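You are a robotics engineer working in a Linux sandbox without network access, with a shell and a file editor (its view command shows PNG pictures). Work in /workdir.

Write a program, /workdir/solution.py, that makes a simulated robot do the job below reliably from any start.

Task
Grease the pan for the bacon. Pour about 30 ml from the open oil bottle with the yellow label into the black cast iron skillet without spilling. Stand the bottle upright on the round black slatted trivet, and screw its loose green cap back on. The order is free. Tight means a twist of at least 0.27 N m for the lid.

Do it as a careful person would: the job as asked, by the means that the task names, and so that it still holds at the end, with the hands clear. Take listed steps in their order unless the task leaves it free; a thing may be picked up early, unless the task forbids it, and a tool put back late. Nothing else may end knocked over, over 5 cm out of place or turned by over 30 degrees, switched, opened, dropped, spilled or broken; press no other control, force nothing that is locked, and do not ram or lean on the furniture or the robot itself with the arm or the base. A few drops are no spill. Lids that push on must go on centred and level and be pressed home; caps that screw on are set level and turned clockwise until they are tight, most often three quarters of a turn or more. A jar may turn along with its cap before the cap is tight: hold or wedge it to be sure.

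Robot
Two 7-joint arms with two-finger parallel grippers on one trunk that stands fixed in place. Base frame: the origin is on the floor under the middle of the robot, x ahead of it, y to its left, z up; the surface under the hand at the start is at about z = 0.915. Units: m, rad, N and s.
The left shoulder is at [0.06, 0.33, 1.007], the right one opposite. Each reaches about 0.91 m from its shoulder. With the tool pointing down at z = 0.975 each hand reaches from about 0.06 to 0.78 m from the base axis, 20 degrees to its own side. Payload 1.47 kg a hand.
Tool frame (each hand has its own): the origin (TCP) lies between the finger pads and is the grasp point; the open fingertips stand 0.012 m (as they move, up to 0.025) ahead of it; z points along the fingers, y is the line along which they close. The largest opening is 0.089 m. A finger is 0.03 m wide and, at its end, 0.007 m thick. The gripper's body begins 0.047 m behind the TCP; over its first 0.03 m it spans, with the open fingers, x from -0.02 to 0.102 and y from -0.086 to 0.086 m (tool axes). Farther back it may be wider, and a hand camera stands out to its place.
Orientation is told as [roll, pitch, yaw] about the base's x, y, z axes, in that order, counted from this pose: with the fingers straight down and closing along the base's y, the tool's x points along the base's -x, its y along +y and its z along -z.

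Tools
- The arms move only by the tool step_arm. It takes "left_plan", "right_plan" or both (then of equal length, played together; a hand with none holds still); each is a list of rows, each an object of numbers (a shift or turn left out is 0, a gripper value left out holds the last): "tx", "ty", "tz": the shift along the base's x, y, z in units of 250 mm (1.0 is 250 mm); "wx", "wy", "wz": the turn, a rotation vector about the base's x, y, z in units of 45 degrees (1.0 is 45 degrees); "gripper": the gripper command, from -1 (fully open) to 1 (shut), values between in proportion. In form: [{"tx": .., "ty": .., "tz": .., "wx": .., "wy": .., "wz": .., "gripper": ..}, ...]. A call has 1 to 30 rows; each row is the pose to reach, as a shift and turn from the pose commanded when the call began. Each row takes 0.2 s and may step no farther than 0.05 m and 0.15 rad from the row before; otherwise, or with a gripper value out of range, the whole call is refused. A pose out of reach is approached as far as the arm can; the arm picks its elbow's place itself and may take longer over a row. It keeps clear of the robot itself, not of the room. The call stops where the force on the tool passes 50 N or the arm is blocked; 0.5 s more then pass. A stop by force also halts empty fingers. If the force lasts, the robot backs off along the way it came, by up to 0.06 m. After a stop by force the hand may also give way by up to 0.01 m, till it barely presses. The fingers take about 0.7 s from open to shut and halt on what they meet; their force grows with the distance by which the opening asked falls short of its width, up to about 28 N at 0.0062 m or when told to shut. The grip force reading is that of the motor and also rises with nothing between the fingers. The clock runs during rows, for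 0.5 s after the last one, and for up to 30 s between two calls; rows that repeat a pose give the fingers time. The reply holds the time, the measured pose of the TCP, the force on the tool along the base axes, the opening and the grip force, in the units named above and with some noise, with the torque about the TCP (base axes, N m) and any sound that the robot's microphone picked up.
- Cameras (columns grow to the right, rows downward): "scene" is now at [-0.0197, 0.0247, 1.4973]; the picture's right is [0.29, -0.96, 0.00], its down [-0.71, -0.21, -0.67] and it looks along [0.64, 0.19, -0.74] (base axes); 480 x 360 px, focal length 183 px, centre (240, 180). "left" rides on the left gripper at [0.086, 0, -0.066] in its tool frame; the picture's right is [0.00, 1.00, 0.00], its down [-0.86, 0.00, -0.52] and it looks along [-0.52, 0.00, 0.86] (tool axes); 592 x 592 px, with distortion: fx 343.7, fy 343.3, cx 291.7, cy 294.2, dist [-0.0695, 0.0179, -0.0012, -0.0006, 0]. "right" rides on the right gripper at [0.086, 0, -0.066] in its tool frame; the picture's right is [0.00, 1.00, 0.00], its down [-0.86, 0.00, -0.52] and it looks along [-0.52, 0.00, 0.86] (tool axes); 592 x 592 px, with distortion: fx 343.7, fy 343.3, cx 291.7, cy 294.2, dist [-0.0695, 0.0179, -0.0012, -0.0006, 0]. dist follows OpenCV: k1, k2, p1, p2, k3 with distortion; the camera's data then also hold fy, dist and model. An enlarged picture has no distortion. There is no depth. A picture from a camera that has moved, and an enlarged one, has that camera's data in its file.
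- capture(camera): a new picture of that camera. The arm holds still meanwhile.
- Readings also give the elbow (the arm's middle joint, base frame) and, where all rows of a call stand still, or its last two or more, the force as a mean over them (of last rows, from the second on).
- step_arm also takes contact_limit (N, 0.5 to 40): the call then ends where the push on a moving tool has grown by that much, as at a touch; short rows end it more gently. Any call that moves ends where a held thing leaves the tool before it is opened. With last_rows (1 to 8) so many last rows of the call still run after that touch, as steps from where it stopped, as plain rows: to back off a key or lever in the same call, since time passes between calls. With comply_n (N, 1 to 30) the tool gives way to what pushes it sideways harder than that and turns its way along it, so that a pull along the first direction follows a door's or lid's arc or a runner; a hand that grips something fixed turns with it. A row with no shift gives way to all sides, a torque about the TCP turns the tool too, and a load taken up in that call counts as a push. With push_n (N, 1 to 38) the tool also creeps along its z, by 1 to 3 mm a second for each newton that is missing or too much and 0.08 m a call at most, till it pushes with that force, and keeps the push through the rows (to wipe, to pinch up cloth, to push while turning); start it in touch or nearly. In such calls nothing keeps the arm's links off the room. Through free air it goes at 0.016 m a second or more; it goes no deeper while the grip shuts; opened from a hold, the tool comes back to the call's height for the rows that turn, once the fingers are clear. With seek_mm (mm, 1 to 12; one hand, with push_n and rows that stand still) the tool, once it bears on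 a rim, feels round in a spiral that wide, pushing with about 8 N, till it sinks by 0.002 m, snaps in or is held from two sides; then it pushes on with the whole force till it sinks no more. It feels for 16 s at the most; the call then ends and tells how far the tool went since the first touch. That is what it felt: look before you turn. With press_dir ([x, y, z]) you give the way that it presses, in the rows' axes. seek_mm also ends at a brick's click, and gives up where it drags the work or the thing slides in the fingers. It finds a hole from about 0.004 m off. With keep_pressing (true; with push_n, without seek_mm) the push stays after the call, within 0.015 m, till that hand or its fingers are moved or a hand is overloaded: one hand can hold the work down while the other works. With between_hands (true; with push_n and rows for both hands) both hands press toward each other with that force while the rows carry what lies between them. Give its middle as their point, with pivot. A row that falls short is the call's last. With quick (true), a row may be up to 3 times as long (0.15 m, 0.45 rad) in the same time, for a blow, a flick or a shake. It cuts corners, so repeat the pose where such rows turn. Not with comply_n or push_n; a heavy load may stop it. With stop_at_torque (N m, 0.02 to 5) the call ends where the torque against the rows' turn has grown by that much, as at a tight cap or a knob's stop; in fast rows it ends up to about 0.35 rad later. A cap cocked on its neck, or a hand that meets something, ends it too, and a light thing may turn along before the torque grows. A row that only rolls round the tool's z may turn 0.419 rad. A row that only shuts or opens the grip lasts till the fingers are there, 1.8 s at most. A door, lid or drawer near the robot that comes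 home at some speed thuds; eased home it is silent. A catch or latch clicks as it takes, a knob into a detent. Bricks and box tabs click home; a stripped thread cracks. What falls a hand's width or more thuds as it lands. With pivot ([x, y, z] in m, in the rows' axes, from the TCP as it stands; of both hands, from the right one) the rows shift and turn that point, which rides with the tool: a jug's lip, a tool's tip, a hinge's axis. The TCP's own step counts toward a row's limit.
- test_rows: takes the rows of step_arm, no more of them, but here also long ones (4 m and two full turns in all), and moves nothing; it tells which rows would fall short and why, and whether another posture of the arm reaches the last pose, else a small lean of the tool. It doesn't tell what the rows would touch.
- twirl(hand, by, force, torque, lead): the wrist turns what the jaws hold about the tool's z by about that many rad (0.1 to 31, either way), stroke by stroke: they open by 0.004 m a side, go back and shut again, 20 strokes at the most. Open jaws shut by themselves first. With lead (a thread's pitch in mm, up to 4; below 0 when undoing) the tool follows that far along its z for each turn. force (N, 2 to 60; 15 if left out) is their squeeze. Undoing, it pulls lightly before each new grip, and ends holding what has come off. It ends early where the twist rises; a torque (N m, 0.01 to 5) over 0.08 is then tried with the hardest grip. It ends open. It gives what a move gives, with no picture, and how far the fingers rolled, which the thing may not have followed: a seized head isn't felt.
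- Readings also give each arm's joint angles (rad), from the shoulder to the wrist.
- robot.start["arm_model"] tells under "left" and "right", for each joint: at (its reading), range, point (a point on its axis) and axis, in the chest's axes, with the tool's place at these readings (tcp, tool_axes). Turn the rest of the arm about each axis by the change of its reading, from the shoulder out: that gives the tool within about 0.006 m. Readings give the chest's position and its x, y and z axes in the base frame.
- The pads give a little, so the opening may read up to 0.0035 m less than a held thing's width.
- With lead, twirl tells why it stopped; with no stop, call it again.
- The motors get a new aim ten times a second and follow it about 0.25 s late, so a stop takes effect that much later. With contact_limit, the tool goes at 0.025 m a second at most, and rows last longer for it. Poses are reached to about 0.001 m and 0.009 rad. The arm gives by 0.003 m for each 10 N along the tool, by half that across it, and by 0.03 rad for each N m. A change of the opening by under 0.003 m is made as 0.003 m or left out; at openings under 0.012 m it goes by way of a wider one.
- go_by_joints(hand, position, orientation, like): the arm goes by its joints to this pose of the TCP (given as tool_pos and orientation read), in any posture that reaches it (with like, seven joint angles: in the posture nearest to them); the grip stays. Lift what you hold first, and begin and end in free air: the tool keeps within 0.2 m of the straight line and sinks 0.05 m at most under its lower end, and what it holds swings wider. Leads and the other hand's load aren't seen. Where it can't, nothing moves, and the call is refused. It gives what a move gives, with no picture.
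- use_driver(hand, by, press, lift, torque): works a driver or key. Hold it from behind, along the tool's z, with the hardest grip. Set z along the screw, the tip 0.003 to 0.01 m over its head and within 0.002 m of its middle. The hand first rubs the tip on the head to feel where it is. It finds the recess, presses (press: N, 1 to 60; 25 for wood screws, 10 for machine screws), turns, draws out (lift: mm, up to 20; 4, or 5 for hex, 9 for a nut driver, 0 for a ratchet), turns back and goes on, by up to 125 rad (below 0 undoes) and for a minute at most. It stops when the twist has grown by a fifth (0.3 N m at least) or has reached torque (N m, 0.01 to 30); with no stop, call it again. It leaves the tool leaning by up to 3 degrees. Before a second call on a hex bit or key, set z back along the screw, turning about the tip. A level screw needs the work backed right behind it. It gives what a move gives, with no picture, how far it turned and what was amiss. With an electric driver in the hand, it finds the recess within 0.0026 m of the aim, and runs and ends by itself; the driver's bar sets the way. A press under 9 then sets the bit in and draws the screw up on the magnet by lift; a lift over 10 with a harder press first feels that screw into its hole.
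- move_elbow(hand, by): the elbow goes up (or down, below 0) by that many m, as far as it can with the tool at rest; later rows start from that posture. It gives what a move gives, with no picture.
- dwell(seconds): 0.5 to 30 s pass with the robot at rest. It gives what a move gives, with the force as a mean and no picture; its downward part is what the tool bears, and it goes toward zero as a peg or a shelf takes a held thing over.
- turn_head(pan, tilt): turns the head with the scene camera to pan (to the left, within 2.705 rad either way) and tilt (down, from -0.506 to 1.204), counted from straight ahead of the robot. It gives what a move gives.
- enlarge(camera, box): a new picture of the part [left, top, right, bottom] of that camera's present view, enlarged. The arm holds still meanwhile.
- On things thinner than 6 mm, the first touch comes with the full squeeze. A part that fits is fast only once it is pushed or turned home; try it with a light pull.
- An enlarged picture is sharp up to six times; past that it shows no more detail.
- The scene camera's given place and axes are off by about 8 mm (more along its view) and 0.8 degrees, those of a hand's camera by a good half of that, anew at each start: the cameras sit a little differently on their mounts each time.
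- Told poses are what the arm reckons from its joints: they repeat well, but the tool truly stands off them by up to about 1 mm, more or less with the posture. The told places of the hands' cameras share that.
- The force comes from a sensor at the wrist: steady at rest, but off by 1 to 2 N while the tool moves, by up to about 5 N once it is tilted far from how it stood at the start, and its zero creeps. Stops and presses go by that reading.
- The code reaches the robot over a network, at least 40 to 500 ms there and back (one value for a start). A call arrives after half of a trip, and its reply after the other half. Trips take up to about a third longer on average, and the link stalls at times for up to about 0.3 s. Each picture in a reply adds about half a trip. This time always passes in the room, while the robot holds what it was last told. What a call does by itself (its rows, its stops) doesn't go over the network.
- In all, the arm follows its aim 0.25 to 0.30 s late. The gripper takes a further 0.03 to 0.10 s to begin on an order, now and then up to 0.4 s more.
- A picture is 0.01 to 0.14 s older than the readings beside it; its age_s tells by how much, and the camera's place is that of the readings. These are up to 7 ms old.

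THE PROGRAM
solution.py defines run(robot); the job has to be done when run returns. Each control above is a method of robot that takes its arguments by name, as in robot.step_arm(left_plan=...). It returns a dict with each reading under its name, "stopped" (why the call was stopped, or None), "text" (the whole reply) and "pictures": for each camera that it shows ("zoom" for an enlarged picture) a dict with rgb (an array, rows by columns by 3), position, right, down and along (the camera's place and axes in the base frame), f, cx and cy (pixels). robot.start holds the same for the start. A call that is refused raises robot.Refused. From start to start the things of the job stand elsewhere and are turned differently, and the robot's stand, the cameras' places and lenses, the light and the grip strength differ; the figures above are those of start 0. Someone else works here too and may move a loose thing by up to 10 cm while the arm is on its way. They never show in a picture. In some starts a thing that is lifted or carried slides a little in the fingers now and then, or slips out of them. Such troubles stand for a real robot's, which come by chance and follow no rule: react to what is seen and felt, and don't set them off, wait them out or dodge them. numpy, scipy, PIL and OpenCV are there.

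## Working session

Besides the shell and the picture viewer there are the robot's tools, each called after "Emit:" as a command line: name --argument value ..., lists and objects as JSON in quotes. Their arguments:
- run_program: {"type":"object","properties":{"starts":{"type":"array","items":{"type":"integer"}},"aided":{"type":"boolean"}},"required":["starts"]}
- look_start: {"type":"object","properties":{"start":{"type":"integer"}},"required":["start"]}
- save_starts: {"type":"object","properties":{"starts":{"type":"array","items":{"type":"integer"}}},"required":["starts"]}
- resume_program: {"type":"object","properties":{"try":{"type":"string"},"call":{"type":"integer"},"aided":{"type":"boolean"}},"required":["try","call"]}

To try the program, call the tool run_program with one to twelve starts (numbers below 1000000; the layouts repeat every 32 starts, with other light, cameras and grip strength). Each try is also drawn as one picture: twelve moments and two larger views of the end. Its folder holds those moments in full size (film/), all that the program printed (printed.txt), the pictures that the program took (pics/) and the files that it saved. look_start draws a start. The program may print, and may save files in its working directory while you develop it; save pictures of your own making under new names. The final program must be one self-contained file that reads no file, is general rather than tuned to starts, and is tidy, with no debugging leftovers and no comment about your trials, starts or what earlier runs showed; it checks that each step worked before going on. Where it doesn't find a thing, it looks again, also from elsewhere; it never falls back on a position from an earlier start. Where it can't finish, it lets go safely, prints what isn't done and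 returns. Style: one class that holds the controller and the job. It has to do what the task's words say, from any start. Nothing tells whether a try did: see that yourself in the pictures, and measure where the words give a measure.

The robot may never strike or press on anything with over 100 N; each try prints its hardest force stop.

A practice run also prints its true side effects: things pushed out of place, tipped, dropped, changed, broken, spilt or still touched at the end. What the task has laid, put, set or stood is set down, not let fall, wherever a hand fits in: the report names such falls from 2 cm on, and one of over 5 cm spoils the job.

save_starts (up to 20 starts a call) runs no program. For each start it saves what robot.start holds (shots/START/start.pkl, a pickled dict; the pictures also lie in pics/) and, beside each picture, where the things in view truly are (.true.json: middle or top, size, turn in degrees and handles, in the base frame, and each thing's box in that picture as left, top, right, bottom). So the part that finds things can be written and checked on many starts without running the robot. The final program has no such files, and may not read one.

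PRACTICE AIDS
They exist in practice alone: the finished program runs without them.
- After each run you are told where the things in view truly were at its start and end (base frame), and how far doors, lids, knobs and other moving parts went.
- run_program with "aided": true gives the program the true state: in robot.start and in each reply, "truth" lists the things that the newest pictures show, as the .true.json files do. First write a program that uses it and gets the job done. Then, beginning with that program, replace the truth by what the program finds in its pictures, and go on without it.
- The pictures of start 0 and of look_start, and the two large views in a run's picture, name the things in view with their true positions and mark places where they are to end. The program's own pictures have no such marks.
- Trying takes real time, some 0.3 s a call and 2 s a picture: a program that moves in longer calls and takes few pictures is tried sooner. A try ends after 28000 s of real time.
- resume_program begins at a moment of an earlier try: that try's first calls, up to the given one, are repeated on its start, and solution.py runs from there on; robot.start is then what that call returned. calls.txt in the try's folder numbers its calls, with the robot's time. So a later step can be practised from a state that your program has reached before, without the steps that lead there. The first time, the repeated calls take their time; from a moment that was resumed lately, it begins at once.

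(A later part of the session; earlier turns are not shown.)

```bash
cd /workdir; ls; ls dev | head -80; wc -l dev/job.py; diff dev/job.py solution.py && echo same
```

```text
dev
pics
runs
shots
solution.py
start0
__pycache__
base.py
cam.py
cb.py
cc.py
ch.py
cu.py
cu2.py
e1.py
e10.py
e11.py
e2.py
e3.py
e4.py
e5.py
e6.py
e7.py
e8.py
e9.py
ends.py
ends30.png
ends35.png
ends36.png
exp_crack_a.py
exp_crack_b.py
exp_cycle.py
exp_cycle2.py
exp_drop.py
exp_flip.py
exp_high.py
exp_move.py
exp_show.py
exp_tail.py
ff.py
fs.py
green_eval.py
harness.py
job.py
job_v1.py
job_v10.py
job_v2.py
job_v3.py
job_v4.py
job_v5.py
job_v6.py
job_v7.py
job_v8.py
job_v9.py
kin.py
lib8.py
low.py
lst.py
lv.py
m0.png
m1.png
pf.py
plan1.py
pud30.png
ring_eval.pkl
ring_eval.py
rr.py
see.py
seq.py
slides.py
sumr.py
t1.py
tc.py
tc2.py
tc3.py
v.png
x1.py
1094 dev/job.py
same
```

```bash
cd /workdir; sed -n 1,420p dev/job.py
```

```text
"""Pour 30 ml of oil into the skillet, cap the bottle and stand it on the trivet.

The right hand holds the bottle from the side. The left hand watches the puddle in the
skillet and afterwards screws the cap on. Units are m, rad, N and s unless a name says otherwise.
"""
import warnings

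import cv2
import numpy as np
from scipy.spatial.transform import Rotation

UP = np.array([0.0, 0.0, 1.0])
NOUGHT = np.zeros(3)
TOOL_DOWN = np.diag([-1.0, 1.0, -1.0])
CIRCLE = np.linspace(0, 2 * np.pi, 60, endpoint=False)
HALF_CIRCLE = np.linspace(-1.6, 1.6, 21)

# The robot.
SHOULDER = {"left": np.array([0.06, 0.33]), "right": np.array([0.06, -0.33])}
HAND_CAMERA = np.array([0.086, 0.0, -0.066])
FULL_OPENING = 0.0887
LEFT_DOWN_POSTURE = [0.0, -0.4, 0.0, 1.4, 0.0, 2.0, -2.0]
LEFT_SIDE_POSTURE = [0.0, -0.2, 0.0, 1.8, 1.4, 1.4, -1.7]
RIGHT_SIDE_POSTURE = [-0.5, -0.4, 0.0, 2.1, 1.4, 1.6, -1.9]
LEFT_REST = np.array([0.28, 0.42, 1.34])
LEFT_ASIDE = np.array([0.52, 0.42, 1.33])
RIGHT_REST = np.array([0.44, -0.26, 1.32])
RIGHT_WAIT = np.array([0.42, -0.36, 1.15])
# Outline of one open finger in the tool frame: each edge's ends and its outward direction.
FINGER_EDGES = [
    ((0.0145, 0.0524, 0.0115), (0.0145, 0.0524, -0.0015), (0.0, 1.0, 0.0)),
    ((0.0145, 0.0464, 0.0125), (0.0145, 0.0514, 0.0125), (0.7, 0.0, 0.7)),
    ((0.0125, 0.0444, 0.0120), (-0.0122, 0.0444, 0.0120), (0.0, -0.9, 0.4)),
    ((-0.0142, 0.0444, 0.0090), (-0.0142, 0.0444, -0.0330), (-0.4, -0.9, 0.0)),
]

# The things. Heights on the bottle count from its foot; the skillet's circles are (radius, z).
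COUNTER = 0.915
TRIVET_TOP = 0.933
TRIVET_RADIUS = 0.09
PAN_RIM = (0.126, 0.972)
PAN_FLOOR = (0.098, 0.928)
BOTTLE_HEIGHT = 0.273
RING_HEIGHT = 0.2545
RING_RADIUS = 0.0177
CAP_HEIGHT = 0.018
CAP_RADIUS = 0.0183
CAP_AND_RING_HEIGHT = 0.0244

# The job.
GRIP_HEIGHT = 0.105
# The bottle is thin and square. CARRY_GRIP still holds it if it turns from its corners on to its flat sides.
BOTTLE_GRIPS = (0.0753, 0.0721, 0.0689, 0.0657, 0.0625)
CARRY_GRIP = BOTTLE_GRIPS[3]
GENTLE_SQUEEZE = 13.5
CARRY_Z = 1.15
CAP_GRIP_Z = COUNTER + 0.027
CAP_ON_RIM_Z = COUNTER + BOTTLE_HEIGHT + CAP_HEIGHT / 2
CAP_TURN_Z = CAP_ON_RIM_Z + 0.007
CAPPING_SPOT = np.array([0.41, 0.1])
TIPPING_SPOT = np.array([0.43, -0.05])
CAP_YAWS = (0.1, 0.1 + np.pi / 2)
TARGET_ML = 30.0
OIL_FILM = 0.0022
OIL_NEWTON_PER_ML = 0.009
OIL_ML_PER_DEGREE = 43.0
TIGHT_TWIST = 0.4


class Job:
    """The robot's controller, its perception and the steps of the job."""

    def __init__(self, robot):
        self.robot = robot
        self.state = dict(robot.start)
        self.mount = {hand: NOUGHT for hand in SHOULDER}
        self.backdrop = {hand: robot.start["pictures"][hand]["rgb"].mean(2) for hand in SHOULDER}
        self.cast = {camera: self.colour_cast(view["rgb"]) for camera, view in robot.start["pictures"].items()}
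        self.opening = {hand: FULL_OPENING for hand in SHOULDER}
        self.head_fix = np.eye(3)
        self.wide_view = {}
        self.trivet = None
        self.tare = 0.0
        self.bottle_held = False
        self.footing = COUNTER
        self.neck_in_hand = None
        self.cap_held = False
        self.cap_depth = None
        self.capped = False
        self.dry_tint = None
        self.poured_ml = 0.0

    # ---------------------------------------------------------------- geometry

    @staticmethod
    def at(point, z):
        return np.array([point[0], point[1], z])

    @staticmethod
    def apart(a, b):
        return float(np.hypot(a[0] - b[0], a[1] - b[1]))

    @staticmethod
    def downward(yaw):
        return Rotation.from_rotvec(yaw * UP).as_matrix() @ TOOL_DOWN

    @staticmethod
    def sideways(yaw, roll=0.0, pitch=0.0):
        """Tool axes with the fingers level along `yaw` and the camera on top."""
        ahead = np.array([np.cos(yaw), np.sin(yaw), 0.0])
        level = np.column_stack([UP, np.cross(ahead, UP), ahead])
        return level @ Rotation.from_euler("yz", [pitch, roll]).as_matrix()

    @staticmethod
    def heading(point):
        """The yaw at which the right arm comfortably holds a thing at `point` from the side."""
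        dx, dy = point[:2] - SHOULDER["right"]
        reach, hand, bend = np.hypot(dx, dy), 0.28, np.radians(48)
        wrist = np.sqrt(max(0.0, reach ** 2 - (hand * np.sin(bend)) ** 2)) - hand * np.cos(bend)
        wrist = np.clip(wrist, 0.34, 0.6)
        cosine = (reach ** 2 + hand ** 2 - wrist ** 2) / (2 * reach * hand)
        return np.arctan2(dy, dx) + np.arccos(np.clip(cosine, -1, 1))

    @staticmethod
    def arc(radius, z, angles=CIRCLE):
        return np.stack([radius * np.cos(angles), radius * np.sin(angles), np.full_like(angles, z)], -1)

    @staticmethod
    def lattice(spans, step):
        ticks = [step * np.arange(-round(span / step), round(span / step) + 1) for span in spans]
        return np.stack(np.meshgrid(*ticks, indexing="ij"), -1).reshape(-1, 3)

    def search(self, score, centre, spans, step, least, axes=np.eye(3)):
        """The best scoring point in a box round `centre`, found coarse to fine; None if it scores too little."""
        for _ in range(3):
            points = centre + self.lattice(spans, step) @ axes.T
            scores = score(points)
            centre, spans, step = points[scores.argmax()], step * np.sign(spans), step / 4
        return centre if scores.max() > least else None

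    # ---------------------------------------------------------------- motion

    def call(self, control, **arguments):
        reply = getattr(self.robot, control)(**arguments)
        self.state.update(reply)
        return reply

    def place(self, hand):
        return np.array(self.state[hand + "_tool_pos"])

    def axes(self, hand):
        return Rotation.from_euler("xyz", self.state[hand + "_orientation"]).as_matrix() @ TOOL_DOWN

    def rows(self, hand, steps, **options):
        """Play rows of (shift, rotation vector); returns why they were stopped, or None."""
        names = ("tx", "ty", "tz", "wx", "wy", "wz")
        plan = [dict(zip(names, np.r_[shift / 0.25, turn / (np.pi / 4)].tolist())) for shift, turn in steps]
        return self.call("step_arm", **{hand + "_plan": plan}, **options)["stopped"]

    def glide(self, hand, goal, axes=None, speed=0.14, spin=0.45, **options):
        """Go straight towards a pose with a soft start and end; returns why it stopped, or None."""
        shift = goal - self.place(hand)
        turn = NOUGHT if axes is None else Rotation.from_matrix(axes @ self.axes(hand).T).as_rotvec()
        count = max(2.0, np.linalg.norm(shift) / speed / 0.2, np.linalg.norm(turn) / spin / 0.2)
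        legs = int(np.ceil(count / 30))
        time = np.linspace(0, 1, int(np.ceil(count / legs)) + 1)[1:]
        steps = [(share * shift, share * turn) for share in (3 - 2 * time) * time ** 2 / legs]
        for _ in range(legs):
            stopped = self.rows(hand, steps, **options)
            if stopped:
                return stopped
        return None

    def move(self, hand, goal, axes=None, within=0.012, **options):
        """Go to a pose through free air, and make sure that the hand got there."""
        for _ in range(2):
            stopped = self.glide(hand, goal, axes, **options)
            if stopped:
                break
            if np.linalg.norm(self.place(hand) - goal) < within:
                return
        raise RuntimeError(f"the {hand} hand did not get to {np.round(goal, 2)}: {stopped or 'out of reach'}")

    def settle(self, hand, goal, axes):
        """Go to a pose as exactly as the arm can."""
        for _ in range(3):
            self.move(hand, goal, axes, speed=0.05)
            if self.apart(self.place(hand), goal) < 0.0006:
                return

    def rise(self, hand, z, **options):
        if self.place(hand)[2] < z - 0.008:
            self.move(hand, self.at(self.place(hand), z), within=0.03, **options)

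    def change_posture(self, hand, goal, axes, posture):
        """Go by the joints to near a pose, in a given posture; where the arm finds no such way, go straight."""
        orientation = Rotation.from_matrix(axes @ TOOL_DOWN).as_euler("xyz").tolist()
        for shift in ([0, 0, 0], [0.04, 0, 0], [0.04, 0.04, -0.02], [-0.04, 0, -0.02]):
            try:
                reply = self.call("go_by_joints", hand=hand, position=np.add(goal, shift).tolist(),
                                  orientation=orientation, like=posture)
            except self.robot.Refused:
                continue
            if not reply["stopped"]:
                return
        self.move(hand, goal, axes, within=0.05)

    def grip(self, hand, opening):
        """Drive the fingers to an opening; returns the one that they reach."""
        self.call("step_arm", **{hand + "_plan": [{"gripper": 1 - 2 * opening / FULL_OPENING}] * 4})
        self.opening[hand] = opening
        return self.state[hand + "_width"]

    def weight(self, seconds=0.5):
        """The downward force that the bottle puts on the resting right hand."""
        return -self.call("dwell", seconds=seconds)["right_mean force"][2] - self.tare

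    def rest_left(self):
        """Take the left hand straight up off what it worked on and then aside, with the elbow up again."""
        if self.axes("left")[2, 2] > -0.8:
            self.rise("left", 1.24)
            self.move("left", LEFT_ASIDE, within=0.05)
        elif self.apart(self.place("left"), LEFT_REST) > 0.07:
            self.rise("left", 1.26 if self.place("left")[2] > 1.15 else 1.13)
            self.move("left", self.at(LEFT_REST, 1.27) - [0.0, 0.1, 0.0], within=0.05)
        else:
            return
        self.change_posture("left", LEFT_REST, self.downward(0.6), LEFT_DOWN_POSTURE)

    def rest_right(self):
        """Take the right hand up and aside, and unwind its upper arm if many moves have turned it."""
        if np.linalg.norm(self.place("right") - RIGHT_REST) > 0.07:
            self.rise("right", RIGHT_REST[2])
            self.move("right", RIGHT_REST, self.sideways(1.3), within=0.04, speed=0.12)
            if abs(self.stance("right")[2]) > 0.8:
                self.change_posture("right", RIGHT_REST, self.sideways(1.3), RIGHT_SIDE_POSTURE)

    def get_ready(self):
        """Bring both hands up and out of the head's view, the right one pointing sideways, and look round."""
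        self.change_posture("left", LEFT_REST, self.downward(0.6), LEFT_DOWN_POSTURE)
        self.move("right", np.array([0.35, -0.3, 1.35]), self.downward(0.0), within=0.04)
        self.change_posture("right", RIGHT_REST, self.sideways(1.3), RIGHT_SIDE_POSTURE)
        self.trivet = self.find_trivet()

    # ---------------------------------------------------------------- cameras

    def stance(self, camera):
        return np.array(self.state["head pan, tilt" if camera == "scene" else camera + "_joint angles"])

    def view(self, camera, box=None):
        """A new picture, with the camera's place and axes corrected for its mount."""
        if box is None:
            view = self.wide_view[camera] = dict(self.robot.capture(camera=camera)["pictures"][camera])
        else:
            view = dict(self.robot.enlarge(camera=camera, box=box)["pictures"]["zoom"])
        view["axes"] = np.array([view["right"], view["down"], view["along"]], float)
        view["eye"] = np.array(view["position"], float)
        view["camera"], view["stance"] = camera, self.stance(camera)
        if camera == "scene":
            view["axes"] = self.head_fix @ view["axes"]
            return view
        if box is None and self.state[camera + "_width"] > FULL_OPENING - 0.001:
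            self.calibrate_hand_camera(camera, view)
        view["eye"] = view["eye"] + self.axes(camera) @ self.mount[camera]
        return view

    def calibrate_hand_camera(self, hand, view):
        """Find how far the camera sits off its told place from the outline of the open fingers."""
        self.backdrop[hand] = np.maximum(self.backdrop[hand], view["rgb"].mean(2))
        image = cv2.GaussianBlur(self.backdrop[hand].astype(np.float32), (0, 0), 1.5)
        edge = np.concatenate([np.linspace(a, b, 10) for a, b, _ in FINGER_EDGES])
        out = 0.0008 * np.repeat([normal for _, _, normal in FINGER_EDGES], 10, axis=0)
        edge, out = (np.r_[half, half * [1, -1, 1]] for half in (edge, out))
        place, axes = self.place(hand), self.axes(hand)

        def contrast(offsets):
            outer, inner = (self.sample(view, image, place + (edge + side - offsets[:, None]) @ axes.T)
                            for side in (out, -out))
            return (outer - inner).mean(1)

        offset = self.search(contrast, NOUGHT, [0.0135] * 3, 0.0015, 25)
        if offset is not None:
            self.mount[hand] = offset

    def calibrate_head(self, view, seen, true):
        """Turn the head camera's axes so that a point seen at `seen` lies where it truly is."""
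        a, b = (view["axes"] @ (p - view["eye"]) / np.linalg.norm(p - view["eye"]) for p in (seen, true))
        self.head_fix = Rotation.from_rotvec(np.cross(b, a)).as_matrix() @ self.head_fix

    def turn_head(self, pan, tilt, within):
        if np.abs(self.stance("scene") - [pan, tilt]).max() > within:
            self.call("turn_head", pan=float(pan), tilt=float(tilt))

    def face(self, point):
        """Turn the head towards a point, since its camera errs least in the middle of the picture."""
        dx, dy, dz = point - self.robot.start["pictures"]["scene"]["position"]
        self.turn_head(np.arctan2(dy, dx), min(1.2, np.arctan2(-dz, np.hypot(dx, dy))), 0.1)

    def look(self, pan, tilt=0.75):
        """Turn the head and take its picture."""
        self.turn_head(pan, tilt, 0.02)
        return self.view("scene")

    def views(self):
        """Pictures of the counter from ever new directions, for a thing that is not found yet."""
        for pan, tilt in ((0.0, 0.75), (0.45, 0.8), (-0.45, 0.8)):
            yield self.look(pan, tilt)
        yield self.view("left")
        yield self.view("right")
        yield self.look(0.0, 0.9)

    def close_up(self, camera, point, reach):
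        """An enlarged picture that shows at least `reach` round a point."""
        if camera == "scene":
            self.face(point)
        wide = self.wide_view.get(camera)
        if wide is None or np.abs(wide["stance"] - self.stance(camera)).max() > 0.01:
            wide = self.view(camera)
        height, width = wide["rgb"].shape[:2]
        half = reach * wide["f"] / np.linalg.norm(point - wide["eye"]) * np.array([width / height, 1])
        middle = self.project(wide, point)
        box = np.clip(np.r_[middle - half, middle + half], 0, [width, height] * 2)
        return self.view(camera, box.round().astype(int).tolist() if (box[2:] - box[:2]).min() > 8 else None)

    @staticmethod
    def project(view, points):
        local = (points - view["eye"]) @ view["axes"].T
        depth = np.maximum(local[..., 2], 1e-3)
        x, y = np.clip(local[..., 0] / depth, -3, 3), np.clip(local[..., 1] / depth, -3, 3)
        if view.get("dist") is not None:
            k1, k2, p1, p2, k3 = view["dist"]
            r = x * x + y * y
            gain = 1 + r * (k1 + r * (k2 + r * k3))
            x, y = (x * gain + 2 * p1 * x * y + p2 * (r + 2 * x * x),
                    y * gain + 2 * p2 * x * y + p1 * (r + 2 * y * y))
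        return np.stack([view["f"] * x + view["cx"], view.get("fy", view["f"]) * y + view["cy"]], -1)

    def sample(self, view, image, points):
        """The image's values where a table of points appears in it; zero outside the picture."""
        pixels = self.project(view, points).astype(np.float32)
        image = image.astype(np.float32)
        return np.concatenate([cv2.remap(image, part[..., 0], part[..., 1], cv2.INTER_LINEAR)
                               for part in np.array_split(pixels, len(pixels) // 20000 + 1)])

    @staticmethod
    def smooth(view, blur):
        return cv2.GaussianBlur(view["rgb"].astype(np.float32), (0, 0), blur)

    def balanced(self, view):
        """The picture's colours as shares of the white counter's."""
        image = self.smooth(view, 0.8)
        strip = [0.45, 0.0, COUNTER] + self.lattice([0.12, 0.4, 0], 0.01)
        colours = self.sample(view, image, strip[:, None])[:, 0]
        colours = colours[colours.min(1) > 0]
        if len(colours) < 20:
            colours = image.reshape(-1, 3)
        bright = colours[colours.mean(1) >= np.percentile(colours.mean(1), 60)]
        return image / np.maximum(np.median(bright, axis=0), 1)

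    @staticmethod
    def colour_cast(rgb):
        """A camera's gain for each colour, from the bright part of a picture of the white counter."""
        colours = rgb[rgb.max(2) < 250].astype(np.float32)
        white = np.median(colours[colours.mean(1) >= np.percentile(colours.mean(1), 75)], axis=0)
        return white / white.mean()

    def greenness(self, view, blur, gain=5):
        red, green, blue = np.log(self.smooth(view, 0.7) / self.cast[view["camera"]] + 12).transpose(2, 0, 1)
        return cv2.GaussianBlur(np.clip(gain * (green - np.maximum(red, blue)) - 0.15, 0, 1), (0, 0), blur)

    # ---------------------------------------------------------------- perception

    def fit_ring(self, view, centre, spans, axes=np.eye(3)):
        """The middle of the thin green ring on the open bottle's neck, whose axis is `axes`' z, or None."""
        gain, least = (5, 0.45) if view["camera"] == "scene" else (9, 0.2)
        image = self.greenness(view, 0.0005 * view["f"] / np.linalg.norm(centre - view["eye"]), gain)
        eye = (view["eye"] - centre) @ axes
        up, front = np.sign(eye[2]), np.arctan2(eye[1], eye[0]) + HALF_CIRCLE
        bands = (np.concatenate([self.arc(RING_RADIUS, z, front) for z in (-0.001, 0.0, 0.001)]),
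                 self.arc(RING_RADIUS + 0.004, -0.005 * up, front), self.arc(RING_RADIUS - 0.004, 0.006 * up, front))

        def match(points):
            ring, below, above = (self.sample(view, image, points[:, None] + band @ axes.T).mean(1) for band in bands)
            return ring - np.maximum(below, above)

        return self.search(match, centre, spans, 0.002, least, axes)

    def fit_cap(self, view, centre, spans, axes=np.eye(3), height=CAP_HEIGHT):
        """The middle of a green cylinder with the cap's outline, seen from above, or None."""
        pixel = np.linalg.norm(centre - view["eye"]) / view["f"]
        image, margin = self.greenness(view, 0.0009 / pixel), max(0.0015, pixel)

        def match(points):
            eye = (view["eye"] - points.mean(0)) @ axes
            front = np.arctan2(eye[1], eye[0]) + HALF_CIRCLE
            outlines = (np.r_[self.arc(CAP_RADIUS + grow, -height / 2 - grow, front),
                              self.arc(CAP_RADIUS - 0.0017 + grow, height / 2 - 0.0005 + grow, front + np.pi)]
                        for grow in (-margin, margin))
            inside, outside = (self.sample(view, image, points[:, None] + line @ axes.T) for line in outlines)
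            return (inside - outside).mean(1)

        return self.search(match, centre, spans, 1.5 * margin, 0.52, axes)

    def neck_height(self):
        """How high over the bottle's foot the middle of the green on its neck is."""
        return RING_HEIGHT + (0.01 if self.capped else 0.0)

    def fit_neck(self, view, centre, spans, axes=np.eye(3)):
        if self.capped:
            return self.fit_cap(view, centre, spans, axes, CAP_AND_RING_HEIGHT)
        return self.fit_ring(view, centre, spans, axes)

    def fit_standing_neck(self, view, near, reach, surface=COUNTER):
        return self.fit_neck(view, self.at(near, surface + self.neck_height()), [reach, reach, 0])

    def see_neck(self, near, surface=COUNTER):
        """The standing bottle's neck as the head sees it near a place, or None; and the picture."""
        view = self.close_up("scene", self.at(near, surface + RING_HEIGHT), 0.07)
        return self.fit_standing_neck(view, near, 0.04, surface), view
```

```bash
cd /workdir; sed -n 420,780p dev/job.py
```

```text
    def bottle_candidates(self, view):
        """Places on the counter with amber oil under and over a bright label, best first."""
        colours = self.balanced(view)
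        red, _, blue = np.log(colours + 0.06).transpose(2, 0, 1)
        amber = np.clip(3 * (red - blue) - 0.2, 0, 1) * (colours.mean(2) < 0.7)
        label = np.clip(4 * (colours[..., 1] - 0.35), 0, 1)
        counter = np.clip(4 * (colours[..., 2] - 0.4), 0, 1)
        places = [0.47, 0.05, COUNTER] + self.lattice([0.32, 0.55, 0], 0.005)
        towards = view["eye"] - places
        front = np.arctan2(towards[:, 1], towards[:, 0])[:, None] + np.linspace(-1, 1, 7)

        def band(image, radius, heights):
            return np.mean([self.sample(view, image, places[:, None] + self.arc(radius, z, front)).mean(1)
                            for z in heights], axis=0)

        scores = (band(counter, 0.05, [0.0]) * band(amber, 0.036, [0.012, 0.022, 0.032])
                  * band(label, 0.037, [0.06, 0.08, 0.1, 0.115]) * band(amber, 0.036, [0.14, 0.15]))
        candidates = []
        while len(candidates) < 3 and scores.max() > 0.1:
            candidates.append(places[scores.argmax()])
            scores[np.linalg.norm(places - candidates[-1], axis=1) < 0.06] = 0
        return candidates

    def find_bottle(self):
        for view in self.views():
            for place in self.bottle_candidates(view):
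                neck, _ = self.see_neck(place)
                if neck is not None:
                    return neck
        raise RuntimeError("no standing oil bottle was found")

    def fit_loose_cap(self, view, centre, spans):
        """The cap on the counter: lying flat, or else a lone green patch of its size, as when it is on its side."""
        flat = self.fit_cap(view, self.at(centre, COUNTER + CAP_HEIGHT / 2), spans)
        if flat is not None:
            return flat
        centre = self.at(centre, COUNTER + CAP_RADIUS)
        image = self.greenness(view, 0.007 * view["f"] / np.linalg.norm(centre - view["eye"]))

        def match(points):
            green = self.sample(view, image, points[:, None] + np.r_[[NOUGHT], self.arc(0.04, 0.0, CIRCLE[::4])])
            return green[:, 0] - green[:, 1:].max(1)

        return self.search(match, centre, spans, 0.004, 0.55)

    def find_cap(self):
        for view in self.views():
            cap = self.fit_loose_cap(view, [0.44, 0.22], [0.3, 0.72, 0])
            if cap is not None:
                return cap
        raise RuntimeError("the cap was not found")

    def fit_trivet(self, view, centre, spans, least):
        """The middle of a black disc of the trivet's size on the bright counter, or None."""
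        colours = self.balanced(view)
        dark = np.clip(5 * (0.6 - colours.mean(2)), 0, 1)
        black = dark * np.clip(10 * (0.2 - colours[..., 0] + colours[..., 2]), 0, 1)
        slats = np.concatenate([self.arc(share * TRIVET_RADIUS, 0.0, CIRCLE[::2]) for share in (0.35, 0.65, 0.9)])
        bands = ((black, self.arc(TRIVET_RADIUS - 0.005, 0.0)), (dark, self.arc(TRIVET_RADIUS + 0.011, 0.0)),
                 (black, slats))

        def match(points):
            rim, beside, inside = (self.sample(view, image, points[:, None] + band) for image, band in bands)
            return (rim * (1 - beside)).mean(1) * inside.mean(1)

        return self.search(match, self.at(centre, TRIVET_TOP - 0.005), spans, 0.008, least)

    def find_trivet(self):
        for view in self.views():
            trivet = self.fit_trivet(view, [0.47, -0.1], [0.3, 0.55, 0], 0.5)
            if trivet is not None:
                return trivet
        raise RuntimeError("the trivet was not found")

    def fit_pan(self, view, centre, reach, least):
        """The skillet's middle from the faint edges of its rim and of its floor, or None."""
        image = np.log(self.smooth(view, 1.2).mean(2) + 10)
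        gx, gy = cv2.Sobel(image, cv2.CV_32F, 1, 0) / 8, cv2.Sobel(image, cv2.CV_32F, 0, 1) / 8
        field = np.dstack([gx * gx - gy * gy, 2 * gx * gy]) / (gx * gx + gy * gy + 1e-4)[..., None]
        field = cv2.GaussianBlur(field, (0, 0), 1.2)

        def match(points):
            total = 0.0
            for (radius, z), share in ((PAN_RIM, 0.6), (PAN_FLOOR, 0.4)):
                circle = points[:, None] + self.arc(radius, z - PAN_FLOOR[1])
                pixels = self.project(view, circle)
                tangent = np.roll(pixels, 1, axis=1) - np.roll(pixels, -1, axis=1)
                tx, ty = (tangent / (np.linalg.norm(tangent, axis=2, keepdims=True) + 1e-9)).transpose(2, 0, 1)
                seen = self.sample(view, field, circle)
                total = total + share * (seen[..., 0] * (ty * ty - tx * tx) - 2 * seen[..., 1] * tx * ty).mean(1)
            return total

        return self.search(match, self.at(centre, PAN_FLOOR[1]), [reach, reach, 0], 0.003, least)

    def find_pan(self):
        for middle in ([0.8, -0.08], [0.8, 0.08], [0.8, -0.24], [0.95, -0.08]):
            pan = self.fit_pan(self.close_up("scene", self.at(middle, 0.95), 0.22), middle, 0.24, 0.22)
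            if pan is not None:
                return pan
        return self.watch_pan(np.array([0.8, -0.08, PAN_FLOOR[1]]))

    def find_free_spot(self, views, wanted=CAPPING_SPOT, length=0.0, cap=None):
        """A place near `wanted` with bare counter round it and for `length` to its left; `cap` counts as bare."""
        places = [0.44, 0.1, COUNTER] + self.lattice([0.3, 0.3, 0], 0.005).reshape(121, 121, 3)
        stretch = np.linalg.norm(places[..., :2] - SHOULDER["left"], axis=2) - self.apart(wanted, SHOULDER["left"])
        for view in views:
            bare = self.sample(view, self.balanced(view).min(2), places) > 0.45
            if cap is not None:
                bare |= np.linalg.norm(places - cap, axis=2) < 0.05
            room = 0.005 * cv2.distanceTransform(np.pad(bare, 1).astype(np.uint8), cv2.DIST_L2, 5)[1:-1, 1:-1]
            room = np.min([np.roll(room, -cells, axis=1) for cells in range(1 + round(length / 0.005))], axis=0)
            usable = (room > 0.07) & (stretch < 0.042)
            if usable.any():
                merit = np.minimum(room, 0.12) - 0.3 * np.linalg.norm(places[..., :2] - wanted, axis=2)
                return places[usable][merit[usable].argmax()]
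        raise RuntimeError("no free place was found on the counter")

    # ---------------------------------------------------------------- the bottle

    def right_yaw(self):
        x, y, _ = self.axes("right")[:, 2]
        return np.arctan2(y, x)

    def tilt(self):
        return np.arccos(np.clip(self.axes("right")[2, 0], -1, 1))

    def slide(self):
        """How far the bottle has slid down in the fingers."""
        return max(0.0, self.neck_height() - GRIP_HEIGHT - np.linalg.norm(self.neck_in_hand))

    def reach_bottle(self):
        """Bring the open right hand round the bottle; False if the bottle was not where it was seen."""
        self.rest_right()
        seen, self.footing = self.find_bottle(), COUNTER
        axes = self.sideways(self.heading(seen))
        ahead = axes[:, 2]
        self.move("right", self.at(seen, 1.32) - 0.13 * ahead, axes, within=0.04)
        self.move("right", self.at(seen, 1.2) - 0.12 * ahead, axes)
        view, mount = self.view("right"), self.mount["right"]
        neck = self.fit_standing_neck(view, seen, 0.05)
        if neck is None:
            return False
        stand_off = self.at(neck, COUNTER + GRIP_HEIGHT) - 0.085 * ahead
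        if self.glide("right", stand_off, axes, speed=0.04, contact_limit=6):
            return False
        # Down here the fingers stand out against the counter, which gives the best calibration.
        self.view("right")
        view["eye"] = view["eye"] + axes @ (self.mount["right"] - mount)
        neck = self.fit_standing_neck(view, neck, 0.015)
        if neck is None:
            return False
        middle = self.at(neck, COUNTER + GRIP_HEIGHT)
        self.settle("right", middle - 0.07 * ahead, axes)
        again, head_view = self.see_neck(seen)
        if again is not None and self.apart(again, seen) < 0.004:
            self.calibrate_head(head_view, again, neck)
            if not self.glide("right", middle - 0.002 * ahead, axes, speed=0.04, contact_limit=5):
                again, _ = self.see_neck(neck)
                if again is not None and self.apart(again, middle) < 0.012:
                    return True
        self.move("right", stand_off, axes, speed=0.05)
        return False

    def squeeze_bottle(self, widest=CARRY_GRIP):
        """Close the right fingers by steps, to `widest` and then till they press gently; True if they hold it."""
        for opening in BOTTLE_GRIPS:
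            if opening < self.opening["right"]:
                if opening >= widest or self.state["right_gripper_force"] < GENTLE_SQUEEZE:
                    self.grip("right", opening)
        return self.opening["right"] + 0.002 < self.state["right_width"] < 0.085

    def shut_on_bottle(self, widest=CARRY_GRIP):
        self.tare += self.weight()
        self.bottle_held = self.squeeze_bottle(widest)
        self.neck_in_hand = np.array([self.neck_height() - GRIP_HEIGHT, 0.0, 0.002])
        if not self.bottle_held:
            self.release_bottle()
        return self.bottle_held

    def release_bottle(self):
        """Open the right hand and draw it back from the bottle."""
        self.grip("right", FULL_OPENING)
        self.bottle_held = False
        back = -0.09 * self.sideways(self.right_yaw())[:, 2]
        self.move("right", self.place("right") + back, speed=0.06, within=0.03)

    def check_hold(self, camera="scene"):
        """See where the bottle now sits in the fingers; if its body has left them, let go and return False."""
        place, axes = self.place("right"), self.axes("right")
        if not self.squeeze_bottle():
            self.release_bottle()
            return False
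        expected = place + axes @ (self.neck_in_hand - [0.015, 0, 0])
        for reach in (0.04, 0.09):
            view = self.close_up(camera, expected, reach + 0.04)
            neck = self.fit_neck(view, expected, [0, reach, reach], axes[:, [1, 2, 0]])
            if neck is not None:
                self.neck_in_hand = (neck - place) @ axes
                break
        return True

    def take_bottle(self):
        """Grip the bottle and lift it; where it slides in the fingers, set it down and grip it anew."""
        for attempt in range(8):
            if self.bottle_held or (self.reach_bottle() and self.shut_on_bottle()):
                allowed = self.slide() + 0.014 + 0.003 * attempt
                self.squeeze_bottle()
                self.glide("right", self.at(self.place("right"), CARRY_Z), speed=0.06)
                if not self.check_hold():
                    continue
                if self.slide() < allowed:
                    return
                self.set_down(self.footing)
                self.grip_anew()
        raise RuntimeError("the bottle could not be picked up")

    def have_bottle_lifted(self):
        """Pick the bottle up, unless the hand already holds it aloft."""
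        if not self.bottle_held or self.place("right")[2] < CARRY_Z - 0.05:
            self.take_bottle()

    def carry(self, place, yaw=None):
        """Carry the upright bottle over a place."""
        self.have_bottle_lifted()
        height = CARRY_Z + self.slide()
        self.rise("right", height, speed=0.06)
        axes = self.sideways(self.heading(place) if yaw is None else yaw)
        self.move("right", self.at(place, height), axes, speed=0.12)
        if not self.check_hold():
            raise RuntimeError("the bottle slipped out of the hand on the way")

    def set_down(self, surface):
        """Lower the bottle, plumb, until the surface under it bears it."""
        self.footing = surface
        lean = np.arctan2(self.neck_in_hand[2], self.neck_in_hand[0])
        axes = self.sideways(self.right_yaw(), pitch=lean if abs(lean) > 0.07 else 0.0)
        lowest = self.at(self.place("right"), surface + GRIP_HEIGHT - 0.008)
        if self.place("right")[2] > lowest[2] + self.slide() + 0.06:
            self.move("right", lowest + (self.slide() + 0.05) * UP, axes, speed=0.08)
        for _ in range(3):
            self.glide("right", lowest, axes, speed=0.02, contact_limit=5)
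            if self.lower_until(2.0):
                gap = self.place("right")[2] - surface - GRIP_HEIGHT
                if gap < 0.008 or (self.check_hold() and gap - self.slide() < 0.012):
                    return
                break
        raise RuntimeError("the bottle found no proper footing")

    def lower_until(self, weight):
        """Lower the right hand by hairs until it bears less than `weight`; False if it does not."""
        for _ in range(5):
            excess = self.weight() - weight
            if excess < 0:
                return True
            self.rows("right", [(-min(0.004, 0.0006 + excess / 3000) * UP, NOUGHT)] * 2)
        return False

    def grip_anew(self, widest=CARRY_GRIP):
        """Let the bottle stand by itself for a moment, then hold it at the proper height."""
        self.grip("right", FULL_OPENING)
        self.bottle_held = False
        place, axes = self.place("right"), self.sideways(self.right_yaw())
        neck, _ = self.see_neck(place, self.footing)
        ahead = 0.0 if neck is None else np.clip((neck - place) @ axes[:, 2] - 0.002, -0.02, 0.02)
        goal = self.at(place, self.footing + GRIP_HEIGHT) + (ahead if abs(ahead) > 0.005 else 0.0) * axes[:, 2]
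        self.move("right", goal, axes, speed=0.04)
        return self.shut_on_bottle(widest)

    def stand_upright(self):
        if self.bottle_held:
            goal, yaw = self.at(self.place("right"), CARRY_Z + self.slide()), self.right_yaw()
            for roll in (0.5, 0.0):
                if self.tilt() > roll + 0.2:
                    self.move("right", goal, self.sideways(yaw, roll), spin=0.3)

    # ---------------------------------------------------------------- pouring

    @staticmethod
    def pouring_yaw(pan):
        """The right hand's yaw at the skillet: across the robot, as far as the arm's reach allows."""
        for yaw in np.radians([68, 60, 52, 44]):
            ahead, aside = np.array([np.cos(yaw), np.sin(yaw)]), np.array([np.sin(yaw), -np.cos(yaw)])
            if np.linalg.norm(pan[:2] - 0.17 * aside - 0.25 * ahead - SHOULDER["right"]) < 0.63:
                break
        return yaw

    def pouring_place(self, pan, yaw):
        """Where the hand has to be for the tilted bottle's mouth to hang over the skillet's middle."""
        neck = self.neck_in_hand
        mouth = neck * (1 + (BOTTLE_HEIGHT - RING_HEIGHT) / np.linalg.norm(neck))
        return self.at(pan - self.sideways(yaw, np.radians(82)) @ mouth, 1.11)

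    def watch_pan(self, pan):
        """Point the left camera at the skillet from beside the bottle; returns the skillet's middle."""
        for bearing, slope, distance in ((110, 48, 0.5), (116, 44, 0.55), (104, 52, 0.46)):
            bearing, slope = np.radians([bearing, slope])
            axes = self.sideways(bearing - np.radians(170), pitch=np.radians(34) - slope)
            eye = pan + distance * self.arc(np.cos(slope), np.sin(slope), np.array([bearing]))[0]
            if self.axes("left")[2, 2] < -0.8:
                self.change_posture("left", LEFT_ASIDE, axes, LEFT_SIDE_POSTURE)
            self.move("left", eye - axes @ HAND_CAMERA, axes, within=0.1)
            for reach in (0.08, 0.19):
                seen = self.fit_pan(self.close_up("left", pan + 0.02 * UP, reach + 0.09), pan, reach, 0.38)
                if seen is not None:
                    return seen
        raise RuntimeError("the skillet was not found")

    def aim(self, pan, yaw):
        """Bring the tilted bottle's mouth over the skillet, as both are now; returns the skillet's middle."""
        for _ in range(4):
            if not self.check_hold("left"):
                break
            seen = self.fit_pan(self.close_up("left", pan + 0.02 * UP, 0.17), pan, 0.12, 0.36)
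            pan = self.watch_pan(pan) if seen is None else seen
            place = self.pouring_place(pan, yaw)
            if self.apart(place, self.place("right")) < 0.012:
                return pan
            self.move("right", place, speed=0.04)
        raise RuntimeError("the bottle's mouth could not be brought over the skillet")

    def floor_tint(self, pan, yaw):
        """The skillet's middle, and how yellow its floor is in a plan of 1 mm a pixel. Aims anew if it was moved."""
        for _ in range(3):
            view = self.close_up("left", pan + 0.02 * UP, 0.15)
            seen = self.fit_pan(view, pan, 0.04, 0.28)
            if seen is not None and self.apart(seen, pan) < 0.016:
                plan = (pan + self.lattice([0.11, 0.11, 0], 0.001)).reshape(221, 221, 3)
                colours = cv2.GaussianBlur(self.sample(view, view["rgb"], plan), (0, 0), 2)
                return pan, np.log(colours[..., :2].mean(2) + 3) - np.log(colours[..., 2] + 3)
            pan = self.aim(pan, yaw)
        raise RuntimeError("the skillet was lost from sight")

    def puddle_ml(self, tint):
        """The oil in the skillet: the area that has turned yellow, times the film's depth."""
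        radius = np.hypot(*np.mgrid[-110:111, -110:111]) / 1000
        change = tint - self.dry_tint
        change -= np.median(change[(radius > PAN_FLOOR[0] - 0.008) & (radius < 0.11)])
        wet = ((change > 0.13) & (radius < PAN_FLOOR[0])).astype(np.uint8)
        outlines, _ = cv2.findContours(cv2.morphologyEx(wet, cv2.MORPH_OPEN, np.ones((5, 5), np.uint8)),
                                       cv2.RETR_EXTERNAL, cv2.CHAIN_APPROX_SIMPLE)
        return OIL_FILM * max((cv2.contourArea(cv2.convexHull(outline)) for outline in outlines), default=0.0)

    def dose(self, steeper, seconds):
        """Tip the bottle to a little more than last time, hold it there, and tip it back."""
        back = np.radians(3)
        top = back + steeper
        angles = [top / 2] + [top] * (1 + round(seconds / 0.2)) + [top - back / 2, top - back]
        axis = self.axes("right")[:, 2]
        if self.rows("right", [(NOUGHT, angle * axis) for angle in angles]):
            raise RuntimeError("the pouring hand was stopped")

    def meter_oil(self, pan, yaw, steepest):
        """Pour in short doses, each sized by what the one before added to the puddle; True once it is enough."""
        full_weight = self.weight(1.0) + OIL_NEWTON_PER_ML * self.poured_ml
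        pan, tint = self.floor_tint(pan, yaw)
        if self.poured_ml < 0.5:
            self.dry_tint = tint
        steeper, seconds, flowing = 0.0, 1.0, False
        for _ in range(40):
            self.dose(np.radians(steeper), seconds)
```

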